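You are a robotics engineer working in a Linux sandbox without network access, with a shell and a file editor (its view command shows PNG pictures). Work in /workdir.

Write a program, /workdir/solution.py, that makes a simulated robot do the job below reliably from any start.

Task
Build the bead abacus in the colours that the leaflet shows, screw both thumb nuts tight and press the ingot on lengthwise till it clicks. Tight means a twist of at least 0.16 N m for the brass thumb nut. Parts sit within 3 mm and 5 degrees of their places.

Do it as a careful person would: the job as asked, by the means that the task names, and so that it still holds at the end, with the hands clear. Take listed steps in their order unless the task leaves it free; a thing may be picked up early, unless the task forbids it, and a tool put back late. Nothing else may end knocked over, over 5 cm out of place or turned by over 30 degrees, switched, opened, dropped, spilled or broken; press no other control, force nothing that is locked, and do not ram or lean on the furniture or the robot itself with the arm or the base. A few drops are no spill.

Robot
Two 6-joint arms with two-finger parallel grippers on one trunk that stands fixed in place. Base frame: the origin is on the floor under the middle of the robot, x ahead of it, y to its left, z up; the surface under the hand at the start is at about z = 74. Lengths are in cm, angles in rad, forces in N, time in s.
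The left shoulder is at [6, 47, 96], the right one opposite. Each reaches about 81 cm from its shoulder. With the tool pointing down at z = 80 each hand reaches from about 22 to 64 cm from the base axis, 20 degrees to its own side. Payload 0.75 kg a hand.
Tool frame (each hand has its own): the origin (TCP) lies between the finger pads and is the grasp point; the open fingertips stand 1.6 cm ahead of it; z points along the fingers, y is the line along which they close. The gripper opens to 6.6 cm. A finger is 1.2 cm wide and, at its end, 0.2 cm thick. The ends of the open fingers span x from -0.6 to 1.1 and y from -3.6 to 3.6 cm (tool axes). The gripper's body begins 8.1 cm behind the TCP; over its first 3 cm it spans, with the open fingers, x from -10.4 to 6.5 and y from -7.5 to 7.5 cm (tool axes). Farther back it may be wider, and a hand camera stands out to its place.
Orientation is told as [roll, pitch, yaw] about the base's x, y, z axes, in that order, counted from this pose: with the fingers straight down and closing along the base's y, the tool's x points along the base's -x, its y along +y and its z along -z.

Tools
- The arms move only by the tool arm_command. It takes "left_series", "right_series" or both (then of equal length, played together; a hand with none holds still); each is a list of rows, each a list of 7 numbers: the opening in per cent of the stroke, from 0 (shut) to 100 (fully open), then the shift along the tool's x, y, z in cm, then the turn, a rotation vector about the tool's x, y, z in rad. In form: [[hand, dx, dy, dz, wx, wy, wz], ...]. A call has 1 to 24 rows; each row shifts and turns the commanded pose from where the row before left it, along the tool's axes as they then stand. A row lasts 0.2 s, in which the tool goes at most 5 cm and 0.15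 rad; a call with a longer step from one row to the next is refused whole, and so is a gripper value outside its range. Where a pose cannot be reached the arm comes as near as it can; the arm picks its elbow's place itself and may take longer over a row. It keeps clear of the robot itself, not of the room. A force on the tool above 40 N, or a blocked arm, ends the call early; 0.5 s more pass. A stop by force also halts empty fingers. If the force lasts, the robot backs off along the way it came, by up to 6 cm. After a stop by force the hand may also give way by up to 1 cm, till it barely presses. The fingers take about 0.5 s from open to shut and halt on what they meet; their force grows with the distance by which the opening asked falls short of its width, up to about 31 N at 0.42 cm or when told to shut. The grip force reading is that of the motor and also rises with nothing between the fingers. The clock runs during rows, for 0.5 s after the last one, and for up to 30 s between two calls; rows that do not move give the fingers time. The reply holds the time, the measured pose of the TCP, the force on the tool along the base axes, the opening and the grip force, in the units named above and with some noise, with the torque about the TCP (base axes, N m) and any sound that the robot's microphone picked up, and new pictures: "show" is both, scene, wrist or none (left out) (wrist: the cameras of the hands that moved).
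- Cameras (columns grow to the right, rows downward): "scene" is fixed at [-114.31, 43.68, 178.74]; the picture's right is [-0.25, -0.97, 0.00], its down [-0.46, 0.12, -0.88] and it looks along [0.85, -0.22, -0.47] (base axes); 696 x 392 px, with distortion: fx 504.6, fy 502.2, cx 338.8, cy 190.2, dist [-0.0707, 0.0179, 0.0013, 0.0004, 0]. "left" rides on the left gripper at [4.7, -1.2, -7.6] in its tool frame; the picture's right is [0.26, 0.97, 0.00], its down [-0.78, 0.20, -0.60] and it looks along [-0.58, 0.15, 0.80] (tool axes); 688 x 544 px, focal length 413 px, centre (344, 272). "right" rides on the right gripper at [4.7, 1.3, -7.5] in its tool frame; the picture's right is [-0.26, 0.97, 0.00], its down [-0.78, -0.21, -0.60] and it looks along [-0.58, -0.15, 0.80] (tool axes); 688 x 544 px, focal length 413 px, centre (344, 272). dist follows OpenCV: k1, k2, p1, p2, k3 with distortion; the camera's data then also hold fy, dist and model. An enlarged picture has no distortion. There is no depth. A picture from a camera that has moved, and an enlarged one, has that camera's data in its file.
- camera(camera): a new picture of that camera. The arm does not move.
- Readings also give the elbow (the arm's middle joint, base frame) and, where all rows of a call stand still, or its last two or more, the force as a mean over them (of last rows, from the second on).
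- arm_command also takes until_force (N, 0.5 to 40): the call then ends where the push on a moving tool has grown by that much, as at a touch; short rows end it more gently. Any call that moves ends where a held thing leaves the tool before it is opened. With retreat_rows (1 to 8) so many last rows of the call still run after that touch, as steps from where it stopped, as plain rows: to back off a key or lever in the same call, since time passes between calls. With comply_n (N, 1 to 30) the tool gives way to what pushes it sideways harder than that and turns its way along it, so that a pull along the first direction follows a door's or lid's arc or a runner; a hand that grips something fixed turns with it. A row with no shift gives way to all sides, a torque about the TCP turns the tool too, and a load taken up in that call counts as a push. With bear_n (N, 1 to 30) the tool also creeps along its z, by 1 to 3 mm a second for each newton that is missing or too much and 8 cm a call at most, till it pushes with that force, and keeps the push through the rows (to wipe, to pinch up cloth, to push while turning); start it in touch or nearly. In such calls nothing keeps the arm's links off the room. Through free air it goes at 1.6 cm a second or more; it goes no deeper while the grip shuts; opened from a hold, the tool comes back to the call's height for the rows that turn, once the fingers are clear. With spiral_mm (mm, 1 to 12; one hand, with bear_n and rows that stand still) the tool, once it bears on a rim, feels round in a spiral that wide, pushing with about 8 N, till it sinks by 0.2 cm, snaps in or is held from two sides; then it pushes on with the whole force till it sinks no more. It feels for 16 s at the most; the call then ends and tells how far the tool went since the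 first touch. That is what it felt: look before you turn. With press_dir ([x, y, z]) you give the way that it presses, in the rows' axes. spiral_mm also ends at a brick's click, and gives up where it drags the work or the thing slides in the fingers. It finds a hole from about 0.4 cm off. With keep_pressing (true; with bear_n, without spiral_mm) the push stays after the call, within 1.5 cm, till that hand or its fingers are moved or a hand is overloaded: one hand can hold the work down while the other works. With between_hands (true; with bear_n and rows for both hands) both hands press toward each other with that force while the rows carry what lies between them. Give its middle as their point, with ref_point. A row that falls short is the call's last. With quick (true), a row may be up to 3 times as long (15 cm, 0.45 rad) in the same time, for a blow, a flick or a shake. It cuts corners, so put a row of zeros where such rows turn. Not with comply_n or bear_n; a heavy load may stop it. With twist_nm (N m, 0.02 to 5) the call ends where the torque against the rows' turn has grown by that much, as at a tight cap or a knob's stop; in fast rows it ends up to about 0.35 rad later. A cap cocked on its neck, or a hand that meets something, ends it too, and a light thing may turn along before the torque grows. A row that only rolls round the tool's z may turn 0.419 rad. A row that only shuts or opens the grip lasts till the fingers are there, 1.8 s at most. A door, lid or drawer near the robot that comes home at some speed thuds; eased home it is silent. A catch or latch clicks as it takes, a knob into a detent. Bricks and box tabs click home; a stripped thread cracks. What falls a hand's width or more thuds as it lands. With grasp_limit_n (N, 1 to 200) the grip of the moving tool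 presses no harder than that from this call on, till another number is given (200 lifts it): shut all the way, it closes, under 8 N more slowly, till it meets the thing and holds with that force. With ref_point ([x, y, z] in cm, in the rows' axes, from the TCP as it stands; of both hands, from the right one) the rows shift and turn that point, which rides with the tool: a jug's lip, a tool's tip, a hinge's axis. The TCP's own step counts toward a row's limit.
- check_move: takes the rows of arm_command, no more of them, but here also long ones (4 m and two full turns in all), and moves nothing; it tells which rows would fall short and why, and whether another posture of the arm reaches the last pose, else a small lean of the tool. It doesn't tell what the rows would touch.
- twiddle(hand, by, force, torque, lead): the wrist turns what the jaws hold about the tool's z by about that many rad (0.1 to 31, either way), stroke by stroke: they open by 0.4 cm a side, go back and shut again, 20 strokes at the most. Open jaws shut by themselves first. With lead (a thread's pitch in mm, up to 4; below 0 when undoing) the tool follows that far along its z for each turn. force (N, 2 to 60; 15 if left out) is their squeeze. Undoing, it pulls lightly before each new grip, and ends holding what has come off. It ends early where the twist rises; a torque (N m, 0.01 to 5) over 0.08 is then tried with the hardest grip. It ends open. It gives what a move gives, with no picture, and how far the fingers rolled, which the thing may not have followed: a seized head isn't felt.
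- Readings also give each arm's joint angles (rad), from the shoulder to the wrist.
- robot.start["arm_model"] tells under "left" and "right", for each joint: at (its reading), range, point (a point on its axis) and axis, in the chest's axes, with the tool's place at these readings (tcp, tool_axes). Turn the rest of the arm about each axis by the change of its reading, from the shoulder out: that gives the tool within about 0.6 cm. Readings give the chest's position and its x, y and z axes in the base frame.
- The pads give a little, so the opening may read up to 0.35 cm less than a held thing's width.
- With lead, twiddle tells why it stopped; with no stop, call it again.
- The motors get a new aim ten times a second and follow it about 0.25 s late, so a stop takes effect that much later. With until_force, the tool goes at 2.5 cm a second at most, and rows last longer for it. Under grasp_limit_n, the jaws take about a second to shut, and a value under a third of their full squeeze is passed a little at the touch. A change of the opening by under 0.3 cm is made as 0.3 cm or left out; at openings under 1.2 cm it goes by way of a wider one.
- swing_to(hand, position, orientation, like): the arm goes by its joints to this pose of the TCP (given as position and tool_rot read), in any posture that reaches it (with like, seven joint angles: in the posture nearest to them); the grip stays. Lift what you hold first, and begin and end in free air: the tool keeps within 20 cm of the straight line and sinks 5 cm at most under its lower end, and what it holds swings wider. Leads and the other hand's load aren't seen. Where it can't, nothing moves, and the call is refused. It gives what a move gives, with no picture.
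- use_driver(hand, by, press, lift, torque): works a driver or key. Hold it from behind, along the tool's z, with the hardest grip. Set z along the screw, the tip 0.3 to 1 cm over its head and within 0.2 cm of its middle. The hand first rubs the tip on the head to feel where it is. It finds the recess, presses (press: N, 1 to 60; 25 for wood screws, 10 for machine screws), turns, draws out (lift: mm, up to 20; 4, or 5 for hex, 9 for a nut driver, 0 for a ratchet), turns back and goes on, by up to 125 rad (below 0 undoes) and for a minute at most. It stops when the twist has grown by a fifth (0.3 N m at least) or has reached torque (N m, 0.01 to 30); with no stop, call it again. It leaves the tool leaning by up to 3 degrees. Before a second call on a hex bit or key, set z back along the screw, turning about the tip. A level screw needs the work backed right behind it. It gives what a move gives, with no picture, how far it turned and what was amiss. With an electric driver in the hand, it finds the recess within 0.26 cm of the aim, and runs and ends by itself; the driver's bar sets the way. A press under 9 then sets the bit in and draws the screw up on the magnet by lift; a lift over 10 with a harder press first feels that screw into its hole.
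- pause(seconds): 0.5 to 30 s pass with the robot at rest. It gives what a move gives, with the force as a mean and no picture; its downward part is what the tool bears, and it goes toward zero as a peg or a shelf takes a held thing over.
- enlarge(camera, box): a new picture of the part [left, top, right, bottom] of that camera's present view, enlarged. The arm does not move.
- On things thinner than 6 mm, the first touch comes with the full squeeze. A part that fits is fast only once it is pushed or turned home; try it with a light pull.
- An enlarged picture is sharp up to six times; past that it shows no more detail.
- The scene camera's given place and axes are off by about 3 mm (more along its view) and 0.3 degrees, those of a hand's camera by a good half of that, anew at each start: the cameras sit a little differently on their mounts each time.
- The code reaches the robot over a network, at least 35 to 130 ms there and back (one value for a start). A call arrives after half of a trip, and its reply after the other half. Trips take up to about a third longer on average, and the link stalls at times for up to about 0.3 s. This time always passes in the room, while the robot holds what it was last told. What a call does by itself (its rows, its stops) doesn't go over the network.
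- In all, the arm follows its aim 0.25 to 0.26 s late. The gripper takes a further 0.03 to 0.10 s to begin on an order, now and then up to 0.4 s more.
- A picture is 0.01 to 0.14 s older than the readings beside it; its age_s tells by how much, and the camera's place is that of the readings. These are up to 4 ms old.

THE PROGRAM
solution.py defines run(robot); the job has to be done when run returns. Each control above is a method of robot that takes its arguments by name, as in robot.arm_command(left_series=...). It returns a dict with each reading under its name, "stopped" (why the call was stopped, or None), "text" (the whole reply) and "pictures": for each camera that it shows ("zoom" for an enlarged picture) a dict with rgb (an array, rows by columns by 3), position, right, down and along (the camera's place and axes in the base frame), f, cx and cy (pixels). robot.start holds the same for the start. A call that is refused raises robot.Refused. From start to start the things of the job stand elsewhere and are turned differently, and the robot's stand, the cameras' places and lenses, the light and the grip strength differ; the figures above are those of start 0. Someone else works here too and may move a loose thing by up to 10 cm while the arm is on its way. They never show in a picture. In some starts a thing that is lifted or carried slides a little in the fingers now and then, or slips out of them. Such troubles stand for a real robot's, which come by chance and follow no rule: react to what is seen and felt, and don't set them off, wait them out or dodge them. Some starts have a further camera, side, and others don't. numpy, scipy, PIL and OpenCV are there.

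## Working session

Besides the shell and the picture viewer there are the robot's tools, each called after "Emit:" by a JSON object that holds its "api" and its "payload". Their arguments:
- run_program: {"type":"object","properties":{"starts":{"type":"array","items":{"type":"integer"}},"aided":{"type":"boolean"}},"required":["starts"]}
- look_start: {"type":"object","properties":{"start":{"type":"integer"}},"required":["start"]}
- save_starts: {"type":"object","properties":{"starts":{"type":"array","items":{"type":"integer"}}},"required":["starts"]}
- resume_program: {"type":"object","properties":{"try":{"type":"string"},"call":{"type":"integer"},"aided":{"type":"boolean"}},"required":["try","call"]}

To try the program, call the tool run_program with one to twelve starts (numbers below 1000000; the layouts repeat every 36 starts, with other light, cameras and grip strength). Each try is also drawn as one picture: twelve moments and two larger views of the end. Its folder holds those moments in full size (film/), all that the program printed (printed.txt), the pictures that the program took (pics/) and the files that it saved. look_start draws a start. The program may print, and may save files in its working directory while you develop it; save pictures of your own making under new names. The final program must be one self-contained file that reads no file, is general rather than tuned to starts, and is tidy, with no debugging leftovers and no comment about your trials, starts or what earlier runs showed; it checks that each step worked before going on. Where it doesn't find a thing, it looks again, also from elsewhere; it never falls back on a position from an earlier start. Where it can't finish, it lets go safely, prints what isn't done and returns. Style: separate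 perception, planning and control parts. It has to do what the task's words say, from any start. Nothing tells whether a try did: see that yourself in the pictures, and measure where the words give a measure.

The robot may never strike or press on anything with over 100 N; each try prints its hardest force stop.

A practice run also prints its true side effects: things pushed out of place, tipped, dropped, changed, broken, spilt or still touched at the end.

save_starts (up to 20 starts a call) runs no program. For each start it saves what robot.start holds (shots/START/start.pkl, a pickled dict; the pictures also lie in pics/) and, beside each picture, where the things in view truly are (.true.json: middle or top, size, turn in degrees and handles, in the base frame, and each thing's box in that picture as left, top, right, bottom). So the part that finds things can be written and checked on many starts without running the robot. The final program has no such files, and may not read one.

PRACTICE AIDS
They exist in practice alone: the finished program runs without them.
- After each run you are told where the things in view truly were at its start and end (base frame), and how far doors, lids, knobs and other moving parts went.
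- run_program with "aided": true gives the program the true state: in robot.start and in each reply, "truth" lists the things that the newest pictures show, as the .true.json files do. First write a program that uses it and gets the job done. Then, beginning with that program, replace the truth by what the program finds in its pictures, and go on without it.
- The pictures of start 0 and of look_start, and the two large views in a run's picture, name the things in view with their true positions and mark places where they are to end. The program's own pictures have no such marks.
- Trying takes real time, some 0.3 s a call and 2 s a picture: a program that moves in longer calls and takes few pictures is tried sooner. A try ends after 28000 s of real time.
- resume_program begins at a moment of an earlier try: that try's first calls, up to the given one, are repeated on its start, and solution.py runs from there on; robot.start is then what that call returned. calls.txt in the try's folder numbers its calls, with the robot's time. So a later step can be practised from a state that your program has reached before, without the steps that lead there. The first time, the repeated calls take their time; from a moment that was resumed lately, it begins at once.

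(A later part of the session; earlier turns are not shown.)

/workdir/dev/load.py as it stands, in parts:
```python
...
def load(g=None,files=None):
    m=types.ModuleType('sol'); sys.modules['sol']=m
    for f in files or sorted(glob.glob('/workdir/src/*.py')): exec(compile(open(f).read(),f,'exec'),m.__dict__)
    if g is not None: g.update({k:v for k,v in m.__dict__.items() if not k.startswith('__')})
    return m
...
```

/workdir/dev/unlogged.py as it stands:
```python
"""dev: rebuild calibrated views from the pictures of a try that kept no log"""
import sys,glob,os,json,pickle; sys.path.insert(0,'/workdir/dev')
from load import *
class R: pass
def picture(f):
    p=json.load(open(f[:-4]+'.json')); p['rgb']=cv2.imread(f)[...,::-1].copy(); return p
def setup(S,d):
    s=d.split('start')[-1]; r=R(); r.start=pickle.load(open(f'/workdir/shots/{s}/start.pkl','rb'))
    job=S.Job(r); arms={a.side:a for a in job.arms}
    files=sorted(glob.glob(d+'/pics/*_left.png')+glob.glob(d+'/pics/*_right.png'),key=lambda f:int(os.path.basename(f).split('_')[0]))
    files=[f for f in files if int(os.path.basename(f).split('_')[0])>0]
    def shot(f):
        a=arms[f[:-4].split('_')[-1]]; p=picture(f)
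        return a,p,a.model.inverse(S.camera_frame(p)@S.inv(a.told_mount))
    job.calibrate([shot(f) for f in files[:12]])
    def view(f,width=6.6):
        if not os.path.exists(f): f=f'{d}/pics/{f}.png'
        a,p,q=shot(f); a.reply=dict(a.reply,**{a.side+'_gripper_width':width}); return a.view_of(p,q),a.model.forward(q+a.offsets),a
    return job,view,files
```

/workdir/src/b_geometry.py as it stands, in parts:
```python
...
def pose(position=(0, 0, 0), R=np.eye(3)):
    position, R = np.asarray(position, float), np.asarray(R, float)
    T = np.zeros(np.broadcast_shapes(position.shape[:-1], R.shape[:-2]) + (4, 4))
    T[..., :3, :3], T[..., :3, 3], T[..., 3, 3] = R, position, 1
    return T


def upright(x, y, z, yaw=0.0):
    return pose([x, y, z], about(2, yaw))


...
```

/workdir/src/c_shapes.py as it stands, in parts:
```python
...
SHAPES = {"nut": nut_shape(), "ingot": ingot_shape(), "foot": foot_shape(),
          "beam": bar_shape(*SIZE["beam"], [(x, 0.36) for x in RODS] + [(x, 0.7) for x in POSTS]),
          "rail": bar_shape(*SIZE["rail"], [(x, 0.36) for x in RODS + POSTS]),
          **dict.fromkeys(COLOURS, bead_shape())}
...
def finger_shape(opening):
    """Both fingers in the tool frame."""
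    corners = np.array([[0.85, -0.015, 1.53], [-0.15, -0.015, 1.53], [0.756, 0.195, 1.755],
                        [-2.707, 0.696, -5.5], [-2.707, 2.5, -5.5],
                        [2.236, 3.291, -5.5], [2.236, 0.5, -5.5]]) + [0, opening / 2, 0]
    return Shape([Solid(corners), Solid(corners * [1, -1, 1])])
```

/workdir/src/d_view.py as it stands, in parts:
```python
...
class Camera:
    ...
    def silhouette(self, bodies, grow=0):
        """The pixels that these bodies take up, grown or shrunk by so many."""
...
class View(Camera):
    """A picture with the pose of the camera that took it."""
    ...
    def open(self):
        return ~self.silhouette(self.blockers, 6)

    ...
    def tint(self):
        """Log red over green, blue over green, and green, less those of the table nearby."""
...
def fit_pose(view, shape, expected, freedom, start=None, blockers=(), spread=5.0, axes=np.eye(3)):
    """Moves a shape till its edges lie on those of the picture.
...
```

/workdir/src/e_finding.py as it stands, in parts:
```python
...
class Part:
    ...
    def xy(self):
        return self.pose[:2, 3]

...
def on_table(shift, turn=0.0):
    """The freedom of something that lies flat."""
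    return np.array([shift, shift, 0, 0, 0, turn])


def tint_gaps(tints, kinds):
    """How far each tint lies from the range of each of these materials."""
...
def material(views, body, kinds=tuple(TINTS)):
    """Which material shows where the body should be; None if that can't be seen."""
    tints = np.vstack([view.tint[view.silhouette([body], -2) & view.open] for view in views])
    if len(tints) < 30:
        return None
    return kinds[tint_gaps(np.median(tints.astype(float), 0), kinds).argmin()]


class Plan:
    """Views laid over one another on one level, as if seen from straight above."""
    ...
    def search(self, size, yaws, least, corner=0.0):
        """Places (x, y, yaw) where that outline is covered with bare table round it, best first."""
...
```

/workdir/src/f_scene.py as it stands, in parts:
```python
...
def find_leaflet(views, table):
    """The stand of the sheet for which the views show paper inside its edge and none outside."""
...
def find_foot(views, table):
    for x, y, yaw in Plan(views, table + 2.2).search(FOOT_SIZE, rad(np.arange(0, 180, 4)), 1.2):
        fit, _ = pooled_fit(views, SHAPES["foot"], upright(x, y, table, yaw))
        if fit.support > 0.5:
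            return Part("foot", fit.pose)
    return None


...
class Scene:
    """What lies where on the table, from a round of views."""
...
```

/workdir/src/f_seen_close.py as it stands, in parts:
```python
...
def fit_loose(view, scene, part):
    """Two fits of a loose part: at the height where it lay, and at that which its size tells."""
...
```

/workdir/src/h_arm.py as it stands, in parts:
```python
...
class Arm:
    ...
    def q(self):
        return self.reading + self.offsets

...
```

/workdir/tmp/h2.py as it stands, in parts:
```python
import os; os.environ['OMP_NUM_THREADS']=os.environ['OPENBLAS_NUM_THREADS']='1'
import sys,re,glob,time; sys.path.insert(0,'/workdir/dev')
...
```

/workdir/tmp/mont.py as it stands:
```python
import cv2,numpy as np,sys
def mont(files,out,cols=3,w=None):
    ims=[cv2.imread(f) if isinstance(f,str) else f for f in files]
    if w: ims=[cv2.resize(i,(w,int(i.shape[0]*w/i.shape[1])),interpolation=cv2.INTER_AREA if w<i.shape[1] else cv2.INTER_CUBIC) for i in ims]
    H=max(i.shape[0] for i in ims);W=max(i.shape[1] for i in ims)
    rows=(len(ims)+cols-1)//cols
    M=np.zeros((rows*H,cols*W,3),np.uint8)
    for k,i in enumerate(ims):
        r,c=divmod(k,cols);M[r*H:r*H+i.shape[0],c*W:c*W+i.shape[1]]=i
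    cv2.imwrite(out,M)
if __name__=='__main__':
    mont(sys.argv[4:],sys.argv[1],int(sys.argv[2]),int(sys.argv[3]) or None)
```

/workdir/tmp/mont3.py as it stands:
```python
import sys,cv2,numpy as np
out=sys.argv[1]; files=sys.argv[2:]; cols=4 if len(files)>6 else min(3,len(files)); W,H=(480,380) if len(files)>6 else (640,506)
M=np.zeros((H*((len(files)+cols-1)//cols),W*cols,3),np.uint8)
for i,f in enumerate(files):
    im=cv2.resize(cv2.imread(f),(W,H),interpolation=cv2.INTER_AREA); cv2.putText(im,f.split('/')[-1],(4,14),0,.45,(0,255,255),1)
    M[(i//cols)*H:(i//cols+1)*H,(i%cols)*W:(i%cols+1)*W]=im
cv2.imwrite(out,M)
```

```bash
cd /workdir && ls shots | tr '\n' ' '; echo; ls runs | grep -E '^0(2[6-9]|3)' | tr '\n' ' '; cat dev/load.py | head -40; cat dev/logged.py
```

```text
0 1 10 102785 11 12 13 14 15 150942 16 17 178411 18 18037 183190 19 2 20 21 22 22072 224551 23 24 25 258195 26 26185 27 28 29 3 30 3019 30219 31 32 33 33900 34 35 37863 4 407329 41873 440745 45980 489731 49733 5 5002 502598 53767 540184 57664 582249 6 61559 649818 672896 7 7004 714200 782669 785076 8 8013 865610 876096 9 9022 922823 953854 
026_start1001 026_start2010 026_start3019 026_start4029 026_start5002 026_start6012 027_start10031 027_start11018 027_start12027 027_start7004 027_start8013 027_start9022 029_start13006 029_start14015 029_start3019 029_start5002 029_start7004 029_start9022 030_start18037 030_start22072 030_start26185 030_start30219 030_start33900 030_start37863 030_start41873 030_start45980 030_start49733 030_start53767 030_start57664 030_start61559 033_start0 033_start1 033_start10 033_start12 033_start14 033_start16 033_start2 033_start3 033_start6 033_start7 033_start8 033_start9 034_start10 034_start18037 034_start26185 034_start37863 034_start49733 034_start57664 034_start65526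 034_start69129 034_start72732 034_start76334 034_start79936 034_start83527 035_start136 035_start137 035_start138 035_start139 035_start140 035_start141 035_start142 035_start143 036_start102785 036_start258195 036_start407329 036_start413295 036_start502598 036_start532052 036_start540184 036_start649818 036_start659207 036_start714200 036_start865610 036_start876096 037_start150942 037_start178411 037_start183190 037_start224551 037_start440745 037_start489731 037_start582249 037_start672896 037_start782669 037_start785076 037_start922823 037_start953854 import glob,types,sys,pickle,numpy as np
np.set_printoptions(precision=2,suppress=True,linewidth=170)
def source(): return '\n\n'.join(open(f).read() for f in sorted(glob.glob('/workdir/src/*.py')))
def load(g=None,files=None):
    m=types.ModuleType('sol'); sys.modules['sol']=m
    for f in files or sorted(glob.glob('/workdir/src/*.py')): exec(compile(open(f).read(),f,'exec'),m.__dict__)
    if g is not None: g.update({k:v for k,v in m.__dict__.items() if not k.startswith('__')})
    return m
sys.path.insert(0,'/workdir/tmp')
from mont import mont
import cv2
def overlay(S,view,items,gamma=.65,crop=None,scale=1,text=''):
    im=(255*(np.clip(view.rgb,0,255)/255)**gamma).astype(np.uint8)[...,::-1].copy(); o=np.zeros(2)
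    if crop is not None:
        c,r=crop; M=np.array([[scale,0,r*scale-c[0]*scale],[0,scale,r*scale-c[1]*scale]],float); im=cv2.warpAffine(im,M,(int(2*r*scale),int(2*r*scale)),flags=cv2.INTER_CUBIC); o=M[:,2]
    elif scale!=1: im=cv2.warpAffine(im,np.array([[scale,0,0],[0,scale,0.]]),tuple((view.size*scale).astype(int)))
    for it in items:
        P,N=S.visible_edges(view,it[0],it[1],it[2] if len(it)>2 else ())
        if not len(P): continue
        uv=view.project(P); m,c=S.find_edges(view,uv,N,1.)
        for p,ok in zip(uv*scale+o,(abs(m)<1.3)&(c>.03)): cv2.circle(im,tuple(np.round(p*8).astype(int)),6,(255,80,0) if ok else (255,0,255),-1,cv2.LINE_AA,3)
    cv2.putText(im,text,(3,14),0,.5,(255,255,255),1); return im
def shapefit(S,make,x0,cases,sig=None,iters=6,sp0=3):
    """cases: (view,T,freedom,blockers,args); alternates pose fits with shape steps (joint GN via Schur)"""
    x=np.array(x0,float); x0=x.copy(); Ts=[c[1] for c in cases]; sig=np.full(len(x),.2) if sig is None else np.array(sig)
    for it in range(iters):
        H=np.diag(1/sig**2); g=-(x-x0)/sig**2; sp=max(1,sp0*.6**it); sup=[]
        for i,(v,T0,fr,bl,args) in enumerate(cases):
            sh=make(*args,*x); f=S.fit_pose(v,sh,T0,fr,start=Ts[i],blockers=bl,spread=sp); T=Ts[i]=f.pose; sup.append(f.support)
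            P,N=S.visible_edges(v,sh,T,bl); uv=v.project(P); m,c=S.find_edges(v,uv,N,sp); w=.3*c**2/(c**2+.04**2)/(1+(m/sp)**2)**2
            def verts(s): return np.vstack([q.corners for q in s.solids]+list(s.rims))
            V=S.apply(T,verts(sh)); segs=[]; o=0
            for r in [q.corners for q in sh.solids]:
                h=cv2.convexHull(v.project(V[o:o+len(r)]).astype(np.float32),returnPoints=False).ravel()+o; segs+=list(zip(h,np.roll(h,-1))); o+=len(r)
            for r in sh.rims: h=np.arange(len(r))+o; segs+=list(zip(h,np.roll(h,-1))); o+=len(r)
            a,b=np.array(segs).T; D=V[b]-V[a]; t=np.clip(((P[:,None]-V[a])*D).sum(-1)/((D*D).sum(-1)+1e-12),0,1); k=np.linalg.norm(V[a]+t[...,None]*D-P[:,None],axis=-1).argmin(1); t=t[np.arange(len(P)),k][:,None]; a,b=a[k],b[k]
            Js=[]
            for j in range(len(x)):
                y=x.copy(); y[j]+=1e-3; dV=S.apply(T,verts(make(*args,*y)))-V; Js.append(((v.project(P+dV[a]*(1-t)+dV[b]*t)-uv)*N).sum(1)/1e-3)
            arm=P-T[:3,3]; Jp=np.stack([((v.project(P+1e-4*mo)-uv)*N).sum(1)/1e-4 for mo in [np.broadcast_to(e,arm.shape) for e in np.eye(3)]+[np.cross(e,arm) for e in np.eye(3)]],1); Js=np.stack(Js,1)
"""dev only: rebuilds the views of a logged run"""
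import sys; sys.path.insert(0,'/workdir/dev')
from tap import read,fill,Tap
import numpy as np,re
def arms_of(S,d,L=None):
    L=L or read(d)
    class R: start=fill(L[0][2])
    arms={s:S.Arm(R,s) for s in ('left','right')}; arms['left'].partner,arms['right'].partner=arms['right'],arms['left']
    cal=[l for l in open(d+'/trace.txt') if ' CAL True' in l][0]; v=[np.array(x.split(),float) for x in re.findall(r'\[(.*?)\]',cal)]
    for a,o,m in zip(arms.values(),v[::2],v[1::2]): a.offsets=np.radians(o); a.mount=a.told_mount@S.pose(m)
    return arms,L
def view(S,arms,L,n):
    r=fill(L[n][2]); (side,p),=r['pictures'].items(); a=arms[side]
    k=n
    while side+'_joint angles' not in L[k][2]: k-=1
    a.reply=L[k][2]
    return a.view_of(p,a._joints_at(S.camera_frame(p)@np.linalg.inv(a.told_mount),a.reading))
def shots(L,a,b): return [n for n in range(a,b) if L[n][0]=='camera']
```

```bash
cd /workdir && cat > tmp/k3.py <<'E'
import sys,os; os.environ['OMP_NUM_THREADS']='1'; os.environ['OPENBLAS_NUM_THREADS']='1'; sys.path.insert(0,'/workdir/dev')
from unlogged import *
from multiprocessing import Pool
S=load(); cv2.setNumThreads(1)
def one(d):
    try:
        job,view,files=setup(S,d)
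        out=[]
        for f in files[:12]:
            v=view(f)[0]
            out.append((f,v.frame,v.blockers[0][1] if v.blockers else None))
        return d,job.calibrated,out,[len(v.blockers)]
    except Exception as e: return d,False,repr(e),None
seen=set(); D=[]
for d in sorted(glob.glob('runs/02[6-9]_*')+glob.glob('runs/03[0467]_*'),reverse=True):
    s=d.split('start')[-1]
    if s not in seen and os.path.exists(f'shots/{s}/start.pkl') and s!='10': seen.add(s); D.append(d)
print(len(D))
with Pool(2) as p: R=p.map(one,D,1)
pickle.dump(R,open('tmp/firsts.pkl','wb'))
print([(d,o) for d,c,o,_ in R if not c and isinstance(o,str)],sum(c for d,c,o,_ in R),R[0][3])
E
time python3 tmp/k3.py; grep -n "def view_of" -A14 src/h_arm.py
```

```text
38
[] 38 [1]
78:    def view_of(self, picture, readings, lift=0.0):
79-        tool = shifted(self.model.forward(readings + self.offsets), lift * UP)
80-        return View(picture, tool @ self.mount, [(finger_shape(self.width), tool)])
81-
82-    def view(self):
83-        return self.view_of(*self.snapshot(), self.lift)
84-
85-    def level(self, excess):
86-        """Corrects the hand's height after a look in which things seemed by `excess` too high."""
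87-        self.levellings += 1
88-        self.lift -= excess / min(self.levellings + 0.4, 5.0)
89-
90-    # commands
91-
92-    def _call(self, name, **arguments):
real	1m18.218s
user	2m25.094s
sys	0m3.427s
```

```bash
cd /workdir && cat > tmp/firsts.py <<'E'
import sys,os; os.environ['OMP_NUM_THREADS']='1'; os.environ['OPENBLAS_NUM_THREADS']='1'; sys.path.insert(0,'/workdir/dev')
from unlogged import *
from multiprocessing import Pool
cv2.setNumThreads(1)
FIRSTS=pickle.load(open('/workdir/tmp/firsts.pkl','rb'))
def views_of(S,entry): return [S.View(picture(f),fr,[(S.finger_shape(6.6),tool)]) for f,fr,tool in entry[2]]
E
cat > tmp/k4.py <<'E'
import sys; sys.path.insert(0,'/workdir/tmp')
from firsts import *
S=load()
def one(e):
    views=views_of(S,e); out=[]
    for i,v in enumerate(views):
        for x,y,_ in S.Plan([v],74.9).search((2.4,2.4),[0.0],1.1,corner=1.2):
            kind=S.material([v],(S.SHAPES['nut'],S.upright(x,y,73.8)))
            if kind not in('nut','ingot','yellow'): continue
            fits={}
            for k in ('nut','ingot','yellow'):
                f=max((S.fit_pose(v,S.SHAPES[k],S.upright(x,y,74,yaw),S.on_table(.5,.5*(k=='ingot')),spread=3) for yaw in (np.arange(4)*np.pi/4 if k=='ingot' else [0.])),key=lambda f:f.support)
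                m=v.silhouette([(S.SHAPES[k],f.pose)],-2)&v.open
                t=np.median(v.tint[m].astype(float),0) if m.sum()>10 else np.full(3,np.nan)
                fits[k]=(f.pose,f.support,f.count,t,S.material([v],(S.SHAPES[k],f.pose)))
            out.append((i,x,y,kind,fits))
    return e[0],out
with Pool(2) as p: R=p.map(one,FIRSTS,1)
pickle.dump(R,open('tmp/brass.pkl','wb'))
E
time python3 tmp/k4.py
cat > tmp/k5.py <<'E'
import sys; sys.path.insert(0,'/workdir/tmp')
from firsts import *
from collections import Counter
S=load(); R=pickle.load(open('tmp/brass.pkl','rb'))
G=[]
for d,out in R:
    s=[o for o in out if o[4][o[3]][1]>.55 or o[4]['ingot'][1]>.75]
    groups=[]
    while s:
        g=max(([o for o in s if np.hypot(o[1]-p[1],o[2]-p[2])<1.8] for p in s),key=len); s=[o for o in s if not any(o is x for x in g)]
        groups.append(g)
    groups=[g for g in groups]
    # label
    def score(g,k): return np.mean([o[4][k][1] for o in g])
    big=sorted(groups,key=len,reverse=True)
    line=[]
    for g in big:
        c=Counter(o[3][0] for o in g); G.append((d,g))
        if len(g)>=2 and c['y']<len(g)*.9: line.append('%s n%.2f i%.2f'%(''.join(sorted(c.elements())),score(g,'nut'),score(g,'ingot')))
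    print(d[5:],' | '.join(line),' singles',Counter(g[0][3][0] for g in big if len(g)==1) or '')
pickle.dump(G,open('tmp/brassg.pkl','wb'))
E
python3 tmp/k5.py | sed 's/Counter//; s/_start/ /'
```

```text
037 953854 nnnnnn n0.91 i0.50 | iiiii n0.62 i0.97 | nnnn n0.81 i0.40  singles ({'n': 1})
037 922823 iiiiii n0.61 i0.88 | nnnnn n0.81 i0.39 | nnnnn n0.86 i0.58  singles ({'n': 3})
037 785076 iiiiinnn n0.71 i0.80 | nnnnnnn n0.93 i0.49 | nnnnnn n0.99 i0.41  singles ({'n': 1})
037 782669 nyyyyy n0.73 i0.56 | nnnnn n0.96 i0.39 | iiiii n0.54 i0.89 | nnnn n0.84 i0.34  singles ({'n': 3})
037 672896 nyyyyyy n0.74 i0.60 | iiiiiny n0.67 i0.84 | nnnnnn n0.96 i0.41 | nnnnn n0.91 i0.39  singles ({'n': 3})
037 582249 nnnnnn n0.99 i0.37 | iiiiiy n0.67 i0.88 | nnnn n0.76 i0.40  singles 
037 489731 nyyyyyyy n0.62 i0.61 | nnnnn n0.72 i0.40 | nnnnn n0.77 i0.45 | iiii n0.58 i0.86  singles ({'n': 1})
037 440745 nnnnnn n0.92 i0.42 | nnnnn n0.93 i0.45 | iiii n0.53 i0.99  singles ({'n': 2})
037 224551 nnnnnnn n0.88 i0.43 | nyyyyy n0.67 i0.61 | nnnnnn n0.87 i0.38 | iiiii n0.58 i0.96  singles ({'n': 2})
037 183190 iiiiiin n0.61 i0.92 | nyyyyyy n0.71 i0.60 | nnnnn n0.99 i0.42 | nnnnn n0.90 i0.50  singles 
037 178411 nnnnnn n0.99 i0.46 | nyyyyy n0.71 i0.65 | nnnnn n0.94 i0.46 | iiiii n0.70 i0.90  singles ({'n': 2})
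037 150942 nyyyyyyy n0.72 i0.57 | nnnnny n0.72 i0.49 | iiii n0.65 i1.00 | nnn n0.87 i0.39  singles ({'n': 3})
036 876096 iiiii n0.65 i0.89 | nnnnn n1.00 i0.43 | nnnn n0.88 i0.42  singles ({'n': 2})
036 865610 nnnnnnnnn n0.95 i0.56 | nnnnnn n0.76 i0.38 | iiiii n0.63 i0.93  singles ({'n': 1})
036 714200 iiiiii n0.64 i0.87 | nnnnn n0.83 i0.41 | nnnn n0.63 i0.38  singles 
036 649818 nnnnnn n0.87 i0.43 | nnnnn n0.73 i0.39 | iii n0.44 i1.00  singles ({'n': 1})
036 540184 nnnnnnnnn n0.92 i0.45 | nyyyyy n0.72 i0.66 | iinnn n0.63 i0.75 | nnnn n0.82 i0.42  singles 
036 502598 nnnnnnn n0.92 i0.44 | iiiii n0.72 i0.97 | nnnn n0.90 i0.38  singles 
036 407329 iyyyyyy n0.74 i0.59 | nnnnnn n0.98 i0.43 | nnnnn n1.00 i0.43 | iiiii n0.60 i0.99  singles ({'n': 1})
036 258195 iiiiiii n0.47 i0.85 | nnnnnn n0.85 i0.44 | nnnn n0.81 i0.41  singles 
036 102785 iiiii n0.59 i0.90 | nnnnn n0.97 i0.35 | nnnnn n0.96 i0.37  singles 
034 57664 inyyyyyyy n0.60 i0.58 | iiiiiiii n0.60 i0.84 | nnnnn n0.95 i0.47 | nnnn n0.86 i0.39  singles 
034 49733 iiiiin n0.69 i0.85 | nnnnn n1.00 i0.46 | nnnnn n0.97 i0.45  singles ({'n': 1, 'i': 1})
034 37863 nnnnnn n0.86 i0.43 | iiiii n0.70 i0.94 | nnnnn n0.90 i0.41  singles ({'n': 2})
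034 26185 nnyyyyyy n0.71 i0.60 | iiiiinn n0.61 i0.92 | nyyyyy n0.60 i0.62 | nnnnn n0.68 i0.43 | nnnnn n0.85 i0.43  singles ({'n': 1})
034 18037 nnnnnnn n0.96 i0.43 | iiii n0.75 i0.97 | nnnn n0.89 i0.40  singles 
030 61559 iiiiii n0.58 i0.88 | nnnnn n0.93 i0.52 | nnnnn n0.98 i0.42  singles ({'n': 4})
030 53767 nnnnnnn n0.90 i0.49 | nnnnnn n0.88 i0.42 | iiiii n0.56 i0.96  singles ({'n': 1})
030 45980 nnnnn n0.96 i0.41 | nnnn n0.68 i0.52 | iiii n0.68 i0.96  singles ({'n': 1})
030 41873 nnnnnn n0.95 i0.43 | nnnnnn n0.85 i0.43 | iiiii n0.58 i0.91  singles 
030 33900 iiiiiinn n0.64 i0.80 | nnnnnn n0.94 i0.44 | nnnnnn n0.97 i0.44 | nyyyyy n0.68 i0.62  singles 
030 30219 nnnnnnnnnn n0.89 i0.41 | iiiiiiinnn n0.61 i0.83 | nnnnnn n0.83 i0.53  singles 
030 22072 nnnnnnnnn n0.96 i0.47 | nyyyyy n0.73 i0.61 | nnnn n0.96 i0.42 | in n0.50 i0.94  singles ({'n': 1})
029 9022 iiiiiiin n0.58 i0.84 | iyyyyyy n0.77 i0.60 | nnnnn n0.85 i0.40 | nnnn n0.94 i0.50  singles 
029 7004 nnnnnn n1.00 i0.43 | iiiiin n0.69 i0.88 | nnnnn n0.98 i0.43  singles ({'n': 4})
029 5002 nnnnnn n0.80 i0.44 | iiiii n0.64 i0.97 | nnnn n0.77 i0.39  singles ({'n': 1})
029 3019 nnnnnn n0.99 i0.47 | iyyyyy n0.67 i0.66 | iiiinn n0.66 i0.89 | nnnn n0.90 i0.39  singles ({'n': 1})
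027 8013 nnnnnn n0.97 i0.39 | iiiii n0.69 i0.96 | nnnn n0.92 i0.39  singles 
real	1m23.102s
user	2m36.511s
sys	0m1.561s
```

```bash
cd /workdir && cat > tmp/k6.py <<'E'
import sys; sys.path.insert(0,'/workdir/tmp')
from firsts import *
from collections import Counter
G=pickle.load(open('tmp/brassg.pkl','rb'))
rows=[]
for d,g in G:
    if len(g)<2: lab='single'
    else:
        sc={k:np.mean([o[4][k][1] for o in g]) for k in('nut','ingot','yellow')}
        c=Counter(o[3] for o in g)
        lab='yellow' if c['yellow']>len(g)/2 else 'ingot' if sc['ingot']>sc['nut'] else 'nut'
    for o in g: rows.append((lab,o[3],o[4]['nut'][1],o[4]['ingot'][1],o[4]['yellow'][1],o[4]['nut'][4],o[4]['ingot'][4],o[4]['yellow'][4],d,o[0],o[1],o[2]))
for lab in ('nut','ingot','yellow','single'):
    r=[x for x in rows if x[0]==lab]
    print(lab,len(r),'first',dict(Counter(x[1] for x in r)),'| under ingot',dict(Counter(x[6] for x in r)))
    print('   i-n',np.percentile([x[3]-x[2] for x in r],[0,1,5,50,95,99,100]),' i',np.percentile([x[3] for x in r],[0,1,5,50,95,99,100]))
for x in rows:
    if x[0]!='single' and x[0]!=x[1] or x[0]=='nut' and x[3]>x[2]-.1: print(x[0],x[1],'n%.2f i%.2f y%.2f'%x[2:5],*x[5:8],x[8][5:],x[9])
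E
python3 tmp/k6.py
```

```text
nut 412 first {'nut': 411, 'yellow': 1} | under ingot {'yellow': 135, 'nut': 237, 'beam': 39, 'table': 1}
   i-n [-0.77 -0.69 -0.65 -0.5  -0.23  0.01  0.85]  i [0.19 0.29 0.33 0.42 0.6  0.84 0.93]
ingot 212 first {'ingot': 189, 'nut': 21, 'yellow': 2} | under ingot {'ingot': 205, 'beam': 5, 'nut': 1, 'rail': 1}
   i-n [-0.33 -0.19  0.01  0.28  0.51  0.64  0.75]  i [0.43 0.59 0.71 0.89 1.   1.   1.  ]
yellow 632 first {'yellow': 613, 'nut': 15, 'ingot': 4} | under ingot {'yellow': 630, 'nut': 1, 'ingot': 1}
   i-n [-0.48 -0.37 -0.31 -0.14  0.12  0.48  1.  ]  i [0.36 0.41 0.45 0.57 0.78 0.92 1.  ]
single 44 first {'nut': 43, 'ingot': 1} | under ingot {'nut': 39, 'beam': 4, 'rail': 1}
   i-n [-0.33 -0.31 -0.26 -0.11  0.15  0.28  0.33]  i [0.3  0.31 0.34 0.48 0.7  0.82 0.83]
ingot nut n0.62 i0.83 y0.62 ingot ingot ingot 037_start785076 4
ingot nut n0.58 i0.87 y0.50 nut ingot nut 037_start785076 5
ingot nut n0.82 i0.69 y0.63 nut ingot nut 037_start785076 10
yellow nut n0.83 i0.65 y0.67 yellow yellow yellow 037_start782669 8
yellow nut n0.62 i0.81 y0.88 ingot yellow yellow 037_start672896 11
ingot yellow n0.70 i0.64 y0.81 nut nut nut 037_start672896 5
ingot nut n0.56 i0.93 y0.65 ingot ingot nut 037_start672896 9
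ingot yellow n0.63 i0.43 y0.56 ingot beam beam 037_start582249 3
yellow nut n0.59 i0.59 y0.52 yellow yellow yellow 037_start489731 9
nut nut n0.67 i0.69 y0.46 nut nut nut 037_start224551 0
yellow nut n0.73 i0.81 y0.55 yellow yellow ingot 037_start224551 11
ingot nut n0.50 i0.77 y0.66 nut ingot nut 037_start183190 11
yellow nut n0.74 i0.66 y0.94 yellow yellow yellow 037_start183190 0
nut nut n0.64 i0.62 y0.83 nut nut nut 037_start183190 8
yellow nut n0.79 i0.84 y0.67 yellow yellow yellow 037_start178411 3
yellow nut n0.82 i0.71 y0.45 nut nut nut 037_start150942 9
nut yellow n0.00 i0.85 y0.45 nut nut nut 037_start150942 5
nut nut n0.90 i0.93 y0.71 nut nut nut 036_start865610 0
nut nut n0.83 i0.74 y0.69 nut nut nut 036_start540184 8
yellow nut n0.71 i0.85 y0.85 yellow yellow yellow 036_start540184 9
ingot nut n0.56 i0.82 y0.66 ingot ingot ingot 036_start540184 6
ingot nut n0.65 i0.71 y0.67 nut ingot nut 036_start540184 7
ingot nut n0.64 i0.50 y0.45 nut ingot nut 036_start540184 11
yellow nut n0.70 i0.62 y0.81 yellow yellow yellow 036_start502598 9
yellow ingot n0.54 i0.62 y0.50 yellow yellow yellow 036_start407329 3
yellow nut n0.91 i0.75 y0.73 yellow yellow yellow 034_start57664 3
yellow ingot n0.50 i0.74 y0.53 ingot yellow ingot 034_start57664 8
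ingot nut n0.94 i0.65 y0.70 nut ingot nut 034_start49733 11
yellow nut n0.64 i0.58 y0.81 ingot yellow yellow 034_start26185 3
yellow nut n0.62 i0.71 y0.65 yellow yellow yellow 034_start26185 10
ingot nut n0.61 i0.90 y0.61 nut ingot ingot 034_start26185 5
ingot nut n0.68 i0.97 y0.76 ingot ingot nut 034_start26185 9
yellow nut n0.00 i0.82 y0.52 yellow yellow yellow 034_start26185 0
nut nut n0.65 i0.62 y0.37 nut nut nut 030_start53767 0
nut nut n0.00 i0.85 y0.00 nut nut nut 030_start45980 8
ingot nut n0.69 i0.71 y0.62 ingot ingot nut 030_start33900 4
ingot nut n0.75 i0.81 y0.60 nut ingot nut 030_start33900 5
yellow nut n0.50 i0.80 y0.64 yellow yellow yellow 030_start33900 2
ingot nut n0.58 i0.93 y0.53 nut ingot ingot 030_start30219 3
ingot nut n0.53 i0.76 y0.60 nut ingot nut 030_start30219 5
ingot nut n0.42 i1.00 y0.67 nut ingot ingot 030_start30219 10
nut nut n0.85 i0.86 y0.68 nut nut nut 030_start30219 0
yellow nut n0.62 i0.75 y0.48 yellow yellow yellow 030_start22072 9
ingot nut n0.56 i1.00 y0.65 nut ingot nut 030_start22072 7
ingot nut n0.65 i0.85 y0.57 nut ingot nut 029_start9022 11
yellow ingot n0.63 i0.67 y0.73 yellow yellow yellow 029_start9022 0
ingot nut n0.74 i0.96 y0.56 ingot ingot nut 029_start7004 9
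yellow ingot n0.57 i0.84 y0.82 yellow yellow yellow 029_start3019 3
ingot nut n0.67 i0.76 y0.74 nut ingot nut 029_start3019 2
ingot nut n0.60 i0.87 y0.56 nut ingot nut 029_start3019 9
```

```bash
cd /workdir && cat > tmp/k7.py <<'E'
import sys; sys.path.insert(0,'/workdir/dev')
from unlogged import *
S=load()
d=sys.argv[1]
job,view,files=setup(S,d)
num=lambda f:int(os.path.basename(f).split('_')[0])
calls=[l.split() for l in open(d+'/calls.txt')]
sw=[int(c[0]) for c,n in zip(calls,calls[1:]) if c[3]=='swing_to' and n[3]=='swing_to']
print(sw)
prev=None
for s in sw[:int(sys.argv[2])]:
    fs=[f for f in files if num(f)>=s][:12]; views=[view(f)[0] for f in fs]
    if prev is None: leaflet=S.find_leaflet(views,74.)
    sc=S.Scene(views,74.,leaflet,S.find_foot(views,74.))
    before=[f for f in files if num(f)<s][-2:]
    if prev is not None:
        gone=[(p.kind,p.xy.round(1).tolist()) for p in prev.parts if not any(q.kind==p.kind and S.norm(q.xy-p.xy)<.5 for q in sc.parts)]
        new=[(p.kind,p.xy.round(1).tolist()) for p in sc.parts if not any(q.kind==p.kind and S.norm(q.xy-p.xy)<.5 for q in prev.parts)]
        print(s,[os.path.basename(f) for f in before],len(sc.parts),'gone',gone,'new',new)
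    else: print(len(sc.parts),[(p.kind,p.xy.round(1).tolist()) for p in sc.parts])
    prev=sc
E
python3 tmp/k7.py runs/037_start785076 7
```

```text
[1, 67, 126, 305, 340, 454, 859, 900, 941, 982]
20 [('rail', [33.9, -38.0]), ('beam', [55.3, 29.4]), ('red', [29.8, 6.6]), ('red', [50.0, -4.1]), ('ingot', [58.2, -2.1]), ('nut', [32.3, -4.9]), ('red', [23.2, -17.6]), ('green', [21.3, -2.7]), ('nut', [49.6, 13.8]), ('yellow', [57.5, 11.5]), ('white', [45.8, -25.0]), ('green', [31.0, 25.3]), ('white', [38.9, 25.7]), ('red', [39.2, 42.7]), ('red', [49.6, 8.8]), ('yellow', [34.8, -15.3]), ('yellow', [25.0, 23.0]), ('green', [33.2, 35.8]), ('green', [50.5, 1.7]), ('white', [56.3, -12.8])]
67 ['052_right.png', '065_left.png'] 21 gone [('red', [29.8, 6.6]), ('ingot', [58.2, -2.1]), ('nut', [32.3, -4.9])] new [('nut', [58.3, -1.8]), ('red', [36.0, 18.1]), ('nut', [39.9, -16.4]), ('ingot', [58.0, -3.6])]
126 ['119_right.png', '123_right.png'] 20 gone [('green', [21.3, -2.8]), ('ingot', [58.0, -3.6])] new [('green', [29.9, -18.0])]
305 ['294_right.png', '302_left.png'] 10 gone [('rail', [33.9, -37.9]), ('red', [49.7, 8.7]), ('yellow', [34.9, -15.3]), ('nut', [58.3, -1.9]), ('green', [50.5, 1.6]), ('red', [50.1, -4.1]), ('white', [45.8, -25.1]), ('green', [29.9, -18.0]), ('red', [39.2, 42.7]), ('red', [23.3, -17.6]), ('white', [56.4, -12.9])] new [('nut', [58.1, -2.7])]
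340 ['333_left.png', '337_left.png'] 13 gone [('nut', [58.1, -2.7])] new [('rail', [33.9, -38.0]), ('ingot', [58.2, -2.1]), ('red', [39.1, 42.7]), ('yellow', [34.8, -15.3])]
454 ['446_left.png', '449_left.png'] 4 gone [('rail', [33.9, -38.0]), ('beam', [55.3, 29.4]), ('ingot', [58.2, -2.1]), ('white', [38.8, 25.7]), ('nut', [39.9, -16.3]), ('yellow', [24.9, 23.0]), ('green', [31.0, 25.3]), ('green', [33.2, 35.8]), ('yellow', [34.8, -15.3])] new []Traceback (most recent call last):
  File "/workdir/tmp/k7.py", line 14, in <module>
    sc=S.Scene(views,74.,leaflet,S.find_foot(views,74.))
  File "/workdir/src/f_scene.py", line 131, in __init__
    tall = [(self.shape_of(foot), foot.pose), (Shape([LEAFLET]), leaflet)]
                                  ^^^^^^^^^
AttributeError: 'NoneType' object has no attribute 'pose'
```

```bash
cd /workdir && cat > tmp/k7.py <<'E'
import sys; sys.path.insert(0,'/workdir/dev')
from unlogged import *
S=load()
d=sys.argv[1]
job,view,files=setup(S,d)
num=lambda f:int(os.path.basename(f).split('_')[0])
z=[json.load(open(f[:-4]+'.json'))['position'][2] for f in files]; side=''.join(f[-8] =='l' and 'L' or 'R' for f in files)
starts=[i for i in range(len(files)-11) if side[i:i+12]=='L'*6+'R'*6 and min(z[i:i+12])>104 and num(files[i+11])-num(files[i])<30]
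print([num(files[i]) for i in starts])
prev=None
for i in starts[:int(sys.argv[2])]:
    fs=files[i:i+12]; views=[view(f)[0] for f in fs]
    if prev is None: leaflet=S.find_leaflet(views,74.)
    sc=S.Scene(views,74.,leaflet,S.find_foot(views,74.))
    before=files[max(i-2,0):i]
    if prev is not None:
        gone=[(p.kind,*p.xy.round(1).tolist()) for p in prev.parts if not any(q.kind==p.kind and S.norm(q.xy-p.xy)<.5 for q in sc.parts)]
        new=[(p.kind,*p.xy.round(1).tolist()) for p in sc.parts if not any(q.kind==p.kind and S.norm(q.xy-p.xy)<.5 for q in prev.parts)]
        print(num(fs[0]),[os.path.basename(f) for f in before],len(sc.parts),'gone',gone,'new',new)
    else: print(len(sc.parts))
    prev=sc
E
python3 tmp/k7.py runs/037_start785076 7 | tr -d "'"
```

```text
[90, 158, 350, 387, 506, 923, 965, 1007, 1048]
20
158 [128_right.png, 139_left.png] 20 gone [(green, 21.3, -2.8)] new [(green, 29.9, -18.0)]
350 [337_left.png, 343_left.png] 13 gone [(green, 29.9, -18.0), (red, 49.6, 8.7), (nut, 58.3, -1.9), (red, 23.3, -17.6), (red, 50.1, -4.1), (white, 45.8, -25.1), (green, 50.5, 1.7), (white, 56.4, -12.9)] new [(ingot, 58.2, -2.1)]
387 [376_right.png, 380_left.png] 13 gone [(ingot, 58.2, -2.1)] new [(nut, 58.3, -2.3)]
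506 [492_left.png, 499_left.png] 9 gone [(red, 35.9, 18.1), (white, 38.9, 25.7), (red, 39.2, 42.7), (green, 31.0, 25.3)] new []
923 [911_left.png, 914_left.png] 1 gone [(rail, 33.9, -37.9), (beam, 55.4, 29.4), (green, 33.2, 35.8), (yellow, 34.8, -15.2), (yellow, 24.9, 22.9), (nut, 40.0, -16.3), (nut, 49.6, 13.8), (yellow, 57.5, 11.5)] new []
965 [954_left.png, 957_left.png] 1 gone [] new []
```

```bash
cd /workdir && d=runs/037_start785076/pics; python3 tmp/mont3.py tmp/m.png $d/139_left.png $d/343_left.png $d/380_left.png $d/499_left.png $d/128_right.png $d/376_right.png; grep -n "def pick" -B2 -A62 src/i_hand.py | head -150
```

```text
95-        return locate_part(arm.view_of(*shot, arm.lift), scene, part)
96-
97:    def pick(self, part, tool):
98-        """Grips a part that a close look has confirmed; returns the tool's pose."""
99-        arm, scene = self.arm, self.scene
100-        held = inv(tool) @ part.pose
101-        arm.opening, arm.sounds = opening_for(part.kind), ""
102-        self.travel(backed_off(tool, LOOK_BACK))
103-        if (found := self.look_at(part)) is None:
104-            raise Setback(f"the {part.kind} part isn't where it was")
105-        tool = upright(*found[:3, 3], yaw_of(found)) @ inv(held)
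106-        arm.move(backed_off(tool, 2.2))
107-        self.settle(tool, (0, 0, 1), heights=(-0.4, 0.15))
108-        arm.aim(tool, (0, 0, 1), tolerance=(0.15, 0.03))
109-        self.close_on(part.kind)
110-        if part.kind in BARS:               # one that lies askew swings into line with the fingers
111-            grip = pose(apply(arm.pose, (0, 0, 1)))
112-            found = grip @ upright(0, 0, 0, wrap(yaw_of(tool) - yaw_of(found), np.pi)) @ inv(grip) @ found
113-        held = inv(arm.pose) @ found
114-        held[1, 3] = 0.0
115-        self.held = Part(part.kind, held)
116-        if part is not scene.foot:
117-            with suppress(Setback):         # the grip's width has confirmed it already
118-                self.measure_hold(arm.view())
119-        scene.parts = [other for other in scene.parts if other is not part]
120-        return arm.pose
121-
122-    def set_down(self, tool, unladen):
123-        """The last bit goes by the command that suits an empty hand, so the table takes the load."""
124-        arm = self.arm
125-        self.travel(lifted(tool))
126-        arm.move(shifted(tool, 1.3 * UP), speed=0.2)
127-        if self.held.kind == "foot":
128-            arm.bias = unladen
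129-        arm.move(tool, speed=0.1, free=False)
130-        if arm.width < 0.3:
131-            raise Setback(f"the {self.held.kind} part was lost on the way")
132-        self.let_go(room=1.5)
133-        arm.move(backed_off(arm.pose, LOOK_BACK), speed=0.3)
134-
135-    # putting parts on the pins
136-
137-    def measure_hold(self, view):
138-        held = locate_held(view, self.arm.pose, self.held)
139-        if held is None:
140-            raise Setback(f"the {self.held.kind} part doesn't show between the fingers")
141-        self.held.pose = held
142-
143-    def measure_foot(self, view, expected, reach):
144-        """The foot's pose in this view, past the held part."""
145-        held = (SHAPES[self.held.kind], self.arm.pose @ self.held.pose)
146-        foot = locate_foot(view, self.scene, expected, [held], reach)
147-        if foot is not None:
148-            self.scene.place_foot(foot)
149-        return foot
150-
151-    def height_in(self, foot):
152-        """How high the held part's underside is in the foot."""
153-        return (inv(foot) @ self.arm.pose @ self.held.pose)[2, 3]
154-
155-    def fit(self, slot):
156-        arm, scene, tried = self.arm, self.scene, []
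157-        for _ in range(4):
158-            (tool,), (cost,) = fittings(arm, slot, self.held.pose[None], Room(scene))
159-            sighting = plan_sighting(arm, scene, slot, tool, self.held.pose, tried)
```

View /workdir/tmp/m.png

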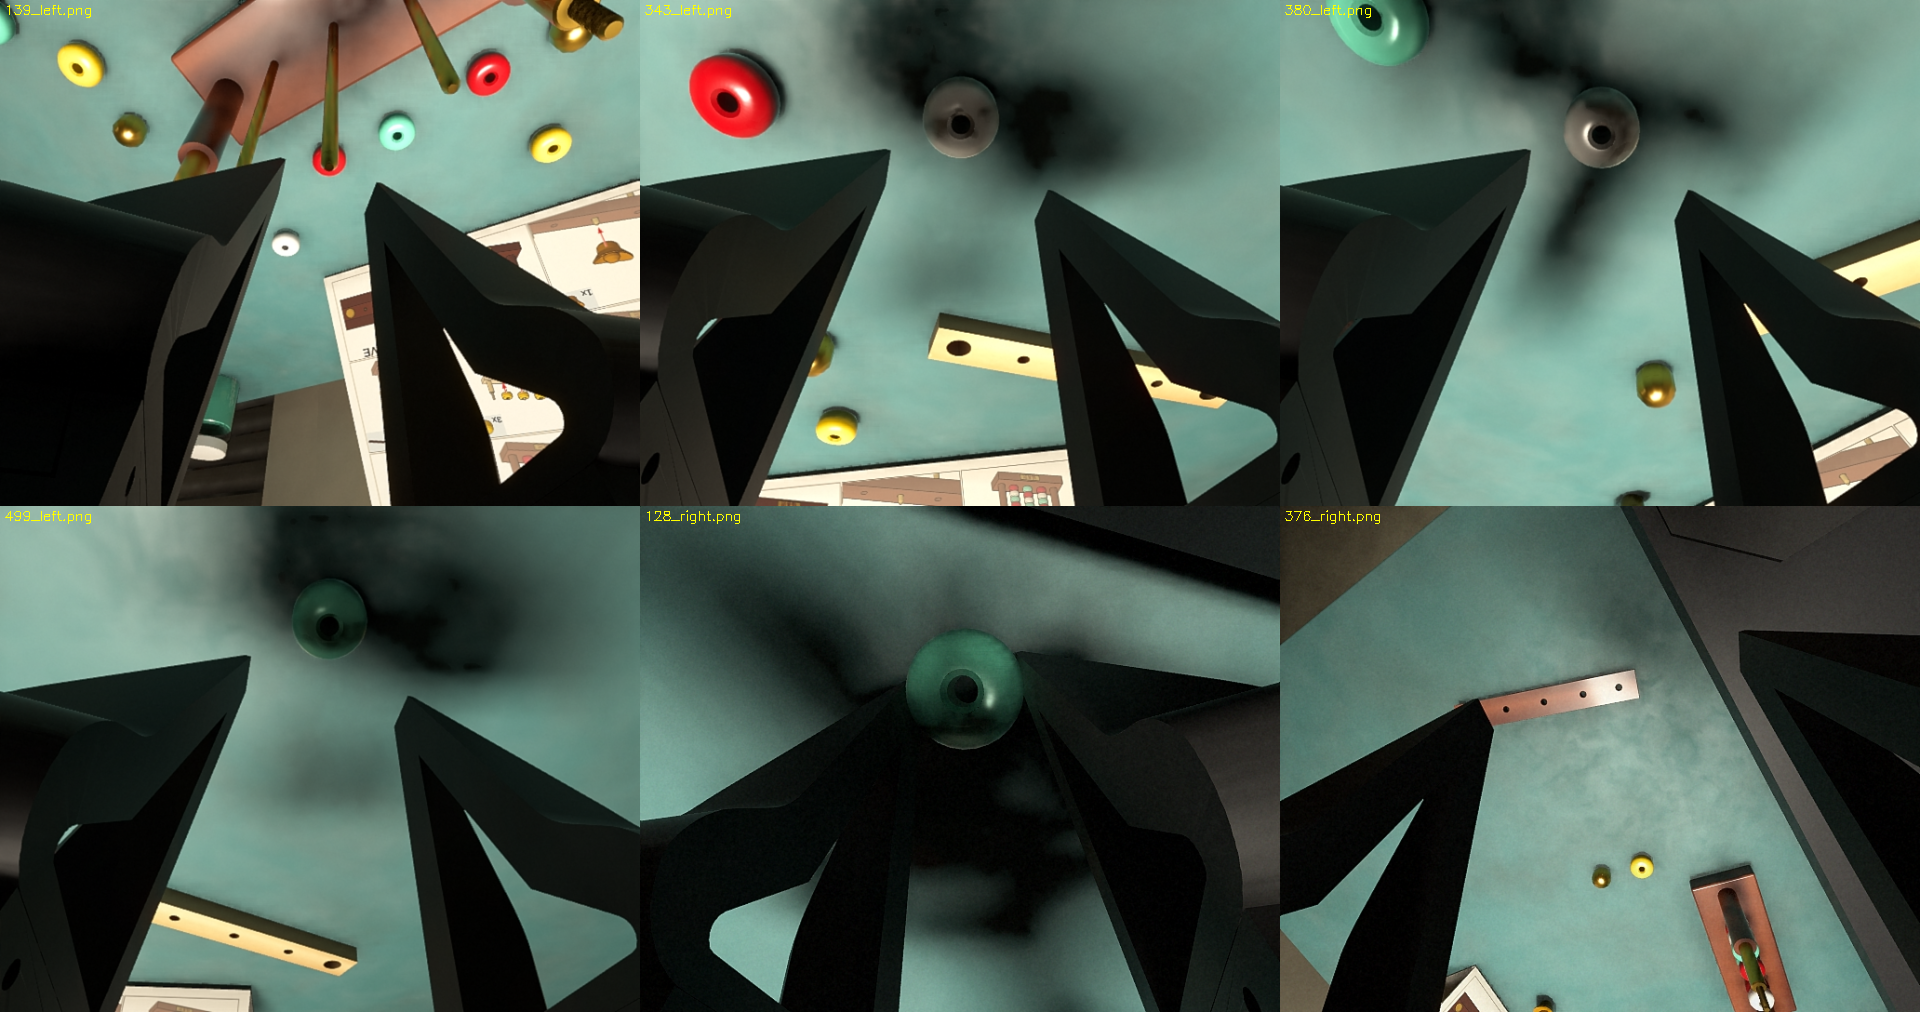

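```bash
cd /workdir && sed -n 1,96p src/i_hand.py; cat > tmp/k8.py <<'E'
import sys; sys.path.insert(0,'/workdir/dev')
from unlogged import *
S=load()
d='runs/037_start785076'
job,view,files=setup(S,d)
num=lambda f:int(os.path.basename(f).split('_')[0])
print([os.path.basename(f) for f in files if 60<num(f)<92])
for n,kind,xy in ((343,'white',(38.9,25.7)),(380,'white',(38.9,25.7)),(499,'green',(31.0,25.3)),(499,'green',(33.2,35.8))):
    f=[f for f in files if num(f)==n][0]; v=view(f,4.2)[0]
    class sc: foot=S.Part('foot',S.upright(29,0,74)); parts=[]; shape_of=lambda p:S.SHAPES[p.kind]
    lv,sz=S.fit_loose(v,sc,S.Part(kind,S.upright(*xy,74)))
    m=v.silhouette([(S.SHAPES[kind],lv.pose)],-2)&v.open
    if m.sum()<10: continue
    t=np.median(v.tint[m].astype(float),0)
    print(n,kind,lv.pose[:2,3],'%.2f %.2f'%(lv.support,sz.support),t,S.tint_gaps(t,(*S.COLOURS,'table')),S.COLOURS)
E
python3 tmp/k8.py
```

```text
# ---------------------------------------------------------------- control: handling the parts

TIGHT = 0.16            # N m, the least twist on a nut
PITCH = 0.1             # of the studs' thread
THREAD = 0.6            # how far a nut goes down its stud till it meets the rail
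SNAP_FORCE = 28.0       # N, the hardest push on the ingot


class Hand:
    """What one arm does with the parts. Every action checks its outcome or raises a Setback."""

    def __init__(self, arm, scene, rings=()):
        self.arm, self.scene = arm, scene
        self.rings = rings          # the room that the other arm takes, if it isn't parked
        self.held = None            # the part in the fingers, with its pose in the tool frame

    def travel(self, tool):
        arm, scene = self.arm, self.scene
        balls = hand_balls(arm.sign, max(arm.opening, arm.width))
        if self.held:
            balls = np.vstack([balls, part_balls(self.held.kind, self.held.pose)])
        heavy = self.held is not None and self.held.kind == "foot"
        room = Room(scene, without=scene.foot if heavy else None, rings=self.rings)
        way = room.route(arm.model, arm.q, arm.joints_for(tool), balls)
        if way is None:
            raise Setback(f"the {arm.side} arm has no clear way")
        arm.follow(way, speed=0.35 if heavy else 0.8 if self.held else 1.0)

    def park(self):
        self.arm.opening = FULL_OPENING
        self.travel(station(self.arm, *PARKED))

    def rise(self, height, speed=0.3):
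        self.arm.move(shifted(self.arm.pose, UP * height), speed)

    def settle(self, tool, point, heights):
        """Brings a point of the tool near its place, within the given heights above it."""
        for _ in range(4):
            self.arm.move(tool, speed=0.25)
            miss = apply(self.arm.pose, point) - apply(tool, point)
            if norm(miss[:2]) < 0.45 and heights[0] < miss[2] < heights[1]:
                return
            if miss[2] > 0.8:
                break
        if norm(miss) > 0.7:
            raise Setback(f"the {self.arm.side} hand doesn't get to where it should")

    def close_on(self, kind):
        self.arm.grip(0.0)
        if abs(self.arm.width - grip_width(kind)) > 0.35:
            raise Setback(f"the fingers didn't close on the {kind}")

    def let_go(self, room=0.8):
        self.arm.relax()
        self.arm.grip(min(self.arm.width + room, FULL_OPENING))
        self.held = None

    # picking up and setting down

    def perform(self, task):
        """Carries out a task; if it fails with the part in hand, puts that back first."""
        unladen, origin = self.arm.bias, None
        try:
            origin = self.pick(task.part, task.tool)
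            self.arm.move(lifted(origin), speed=0.2)
            if task.slot:
                self.fit(task.slot)
            else:
                self.set_down(task.drop, unladen)
                task.part.pose = task.goal
                self.scene.parts += [task.part] * (task.part is not self.scene.foot)
        except Lost:
            raise
        except Setback:
            if origin is None:
                self.scene.misses.append(task.tool)
            elif self.held and self.arm.width > 0.3:
                self.rise(2.0)
                self.set_down(origin, unladen)
            raise

    def refasten(self, task):
        """Grips a part that already stands on its pin, and fastens it."""
        self.pick(task.part, task.tool)
        self.finish(task.slot, self.scene.foot.pose, standing=task.part.pose)

    def look_at(self, part):
        """A part's exact pose, or None. The look also shows how high the hand truly is."""
        arm, scene = self.arm, self.scene
        if part is scene.foot:
            return locate_foot(arm.view(), scene, part.pose)
        shot = arm.snapshot()
        if (excess := excess_height(arm.view_of(*shot, arm.lift), scene, part)) is not None:
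            arm.level(excess)
        return locate_part(arm.view_of(*shot, arm.lift), scene, part)

['065_left.png', '070_left.png', '081_left.png', '090_left.png']
343 white [38.84 25.73] 0.98 0.96 [ 0.28 -0.05 -0.66] [13.18  8.06  5.05  7.84  4.85] ('red', 'green', 'white', 'yellow')
380 white [38.87 25.68] 0.95 0.92 [ 0.23 -0.06 -0.67] [13.95  7.5   4.92  7.76  4.15] ('red', 'green', 'white', 'yellow')
499 green [31.  25.3] 0.00 0.00 [ 0. -0.  0.] [17.73  2.94  2.66  7.8   0.11] ('red', 'green', 'white', 'yellow')
499 green [33.17 35.85] 0.99 1.00 [-0.41 -0.19 -0.81] [23.26  6.25 10.23 11.7   5.54] ('red', 'green', 'white', 'yellow')
```

```bash
cd /workdir && for s in 672896 440745 183190 782669; do echo == $s; python3 tmp/k7.py runs/037_start$s 9 | tr -d "'" | sed -E 's/gone \[.*\] new/new/' | cut -c1-200; done
```

```text
== 672896
[151]
20
== 440745
[104, 166]
20
166 [141_right.png, 150_right.png] 20 new [(red, 39.6, -21.8)]
== 183190
[150, 281, 740]
20
281 [263_left.png, 270_left.png] 16 new [(red, 19.5, 28.4)]
740 [726_right.png, 730_right.png] 2 new [(nut, 31.6, -22.0)]
== 782669
[131, 374, 571]
20
374 [360_left.png, 363_left.png] 11 new [(green, 29.5, 23.8)]
571 [557_right.png, 563_right.png] 4 new []
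```

```bash
cd /workdir && ls runs/037_start672896/pics/*.png | xargs -n1 basename | sort -n | awk -F_ '$1>60 && $1<152' | tr '\n' ' '; echo;  ls runs/037_start440745/pics/*.png | xargs -n1 basename | sort -n | awk -F_ '$1>55 && $1<106' | tr '\n' ' '; echo; sed -n 690,712p runs/037_start183190/calls.txt | tr '\n' ';'; r=runs/037_start; python3 tmp/mont3.py tmp/m.png ${r}785076/pics/081_left.png ${r}183190/pics/726_right.png ${r}183190/pics/730_right.png ${r}782669/pics/557_right.png ${r}782669/pics/563_right.png ${r}782669/pics/363_left.png
```

```text
061_left.png 063_left.png 066_left.png 069_right.png 072_right.png 074_right.png 078_right.png 080_right.png 082_right.png 087_left.png 092_left.png 104_left.png 108_left.png 120_right.png 124_right.png 135_right.png 151_left.png 
063_right.png 068_right.png 080_left.png 085_left.png 096_right.png 104_left.png 
690 1144.1 s camera;691 1146.3 s arm_command;692 1146.4 s camera;693 1148.7 s arm_command;694 1148.8 s camera;695 1151.4 s arm_command;696 1154.2 s arm_command;697 1154.3 s camera;698 1156.7 s arm_command;699 1156.8 s camera;700 1160.9 s arm_command;701 1161.0 s camera;702 1166.4 s arm_command;703 1168.2 s arm_command;704 1168.3 s camera;705 1170.6 s arm_command;706 1170.7 s camera;707 1172.9 s arm_command;708 1173.0 s camera;709 1175.7 s arm_command;710 1181.4 s arm_command;711 1181.5 s camera;712 1183.7 s arm_command;
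```

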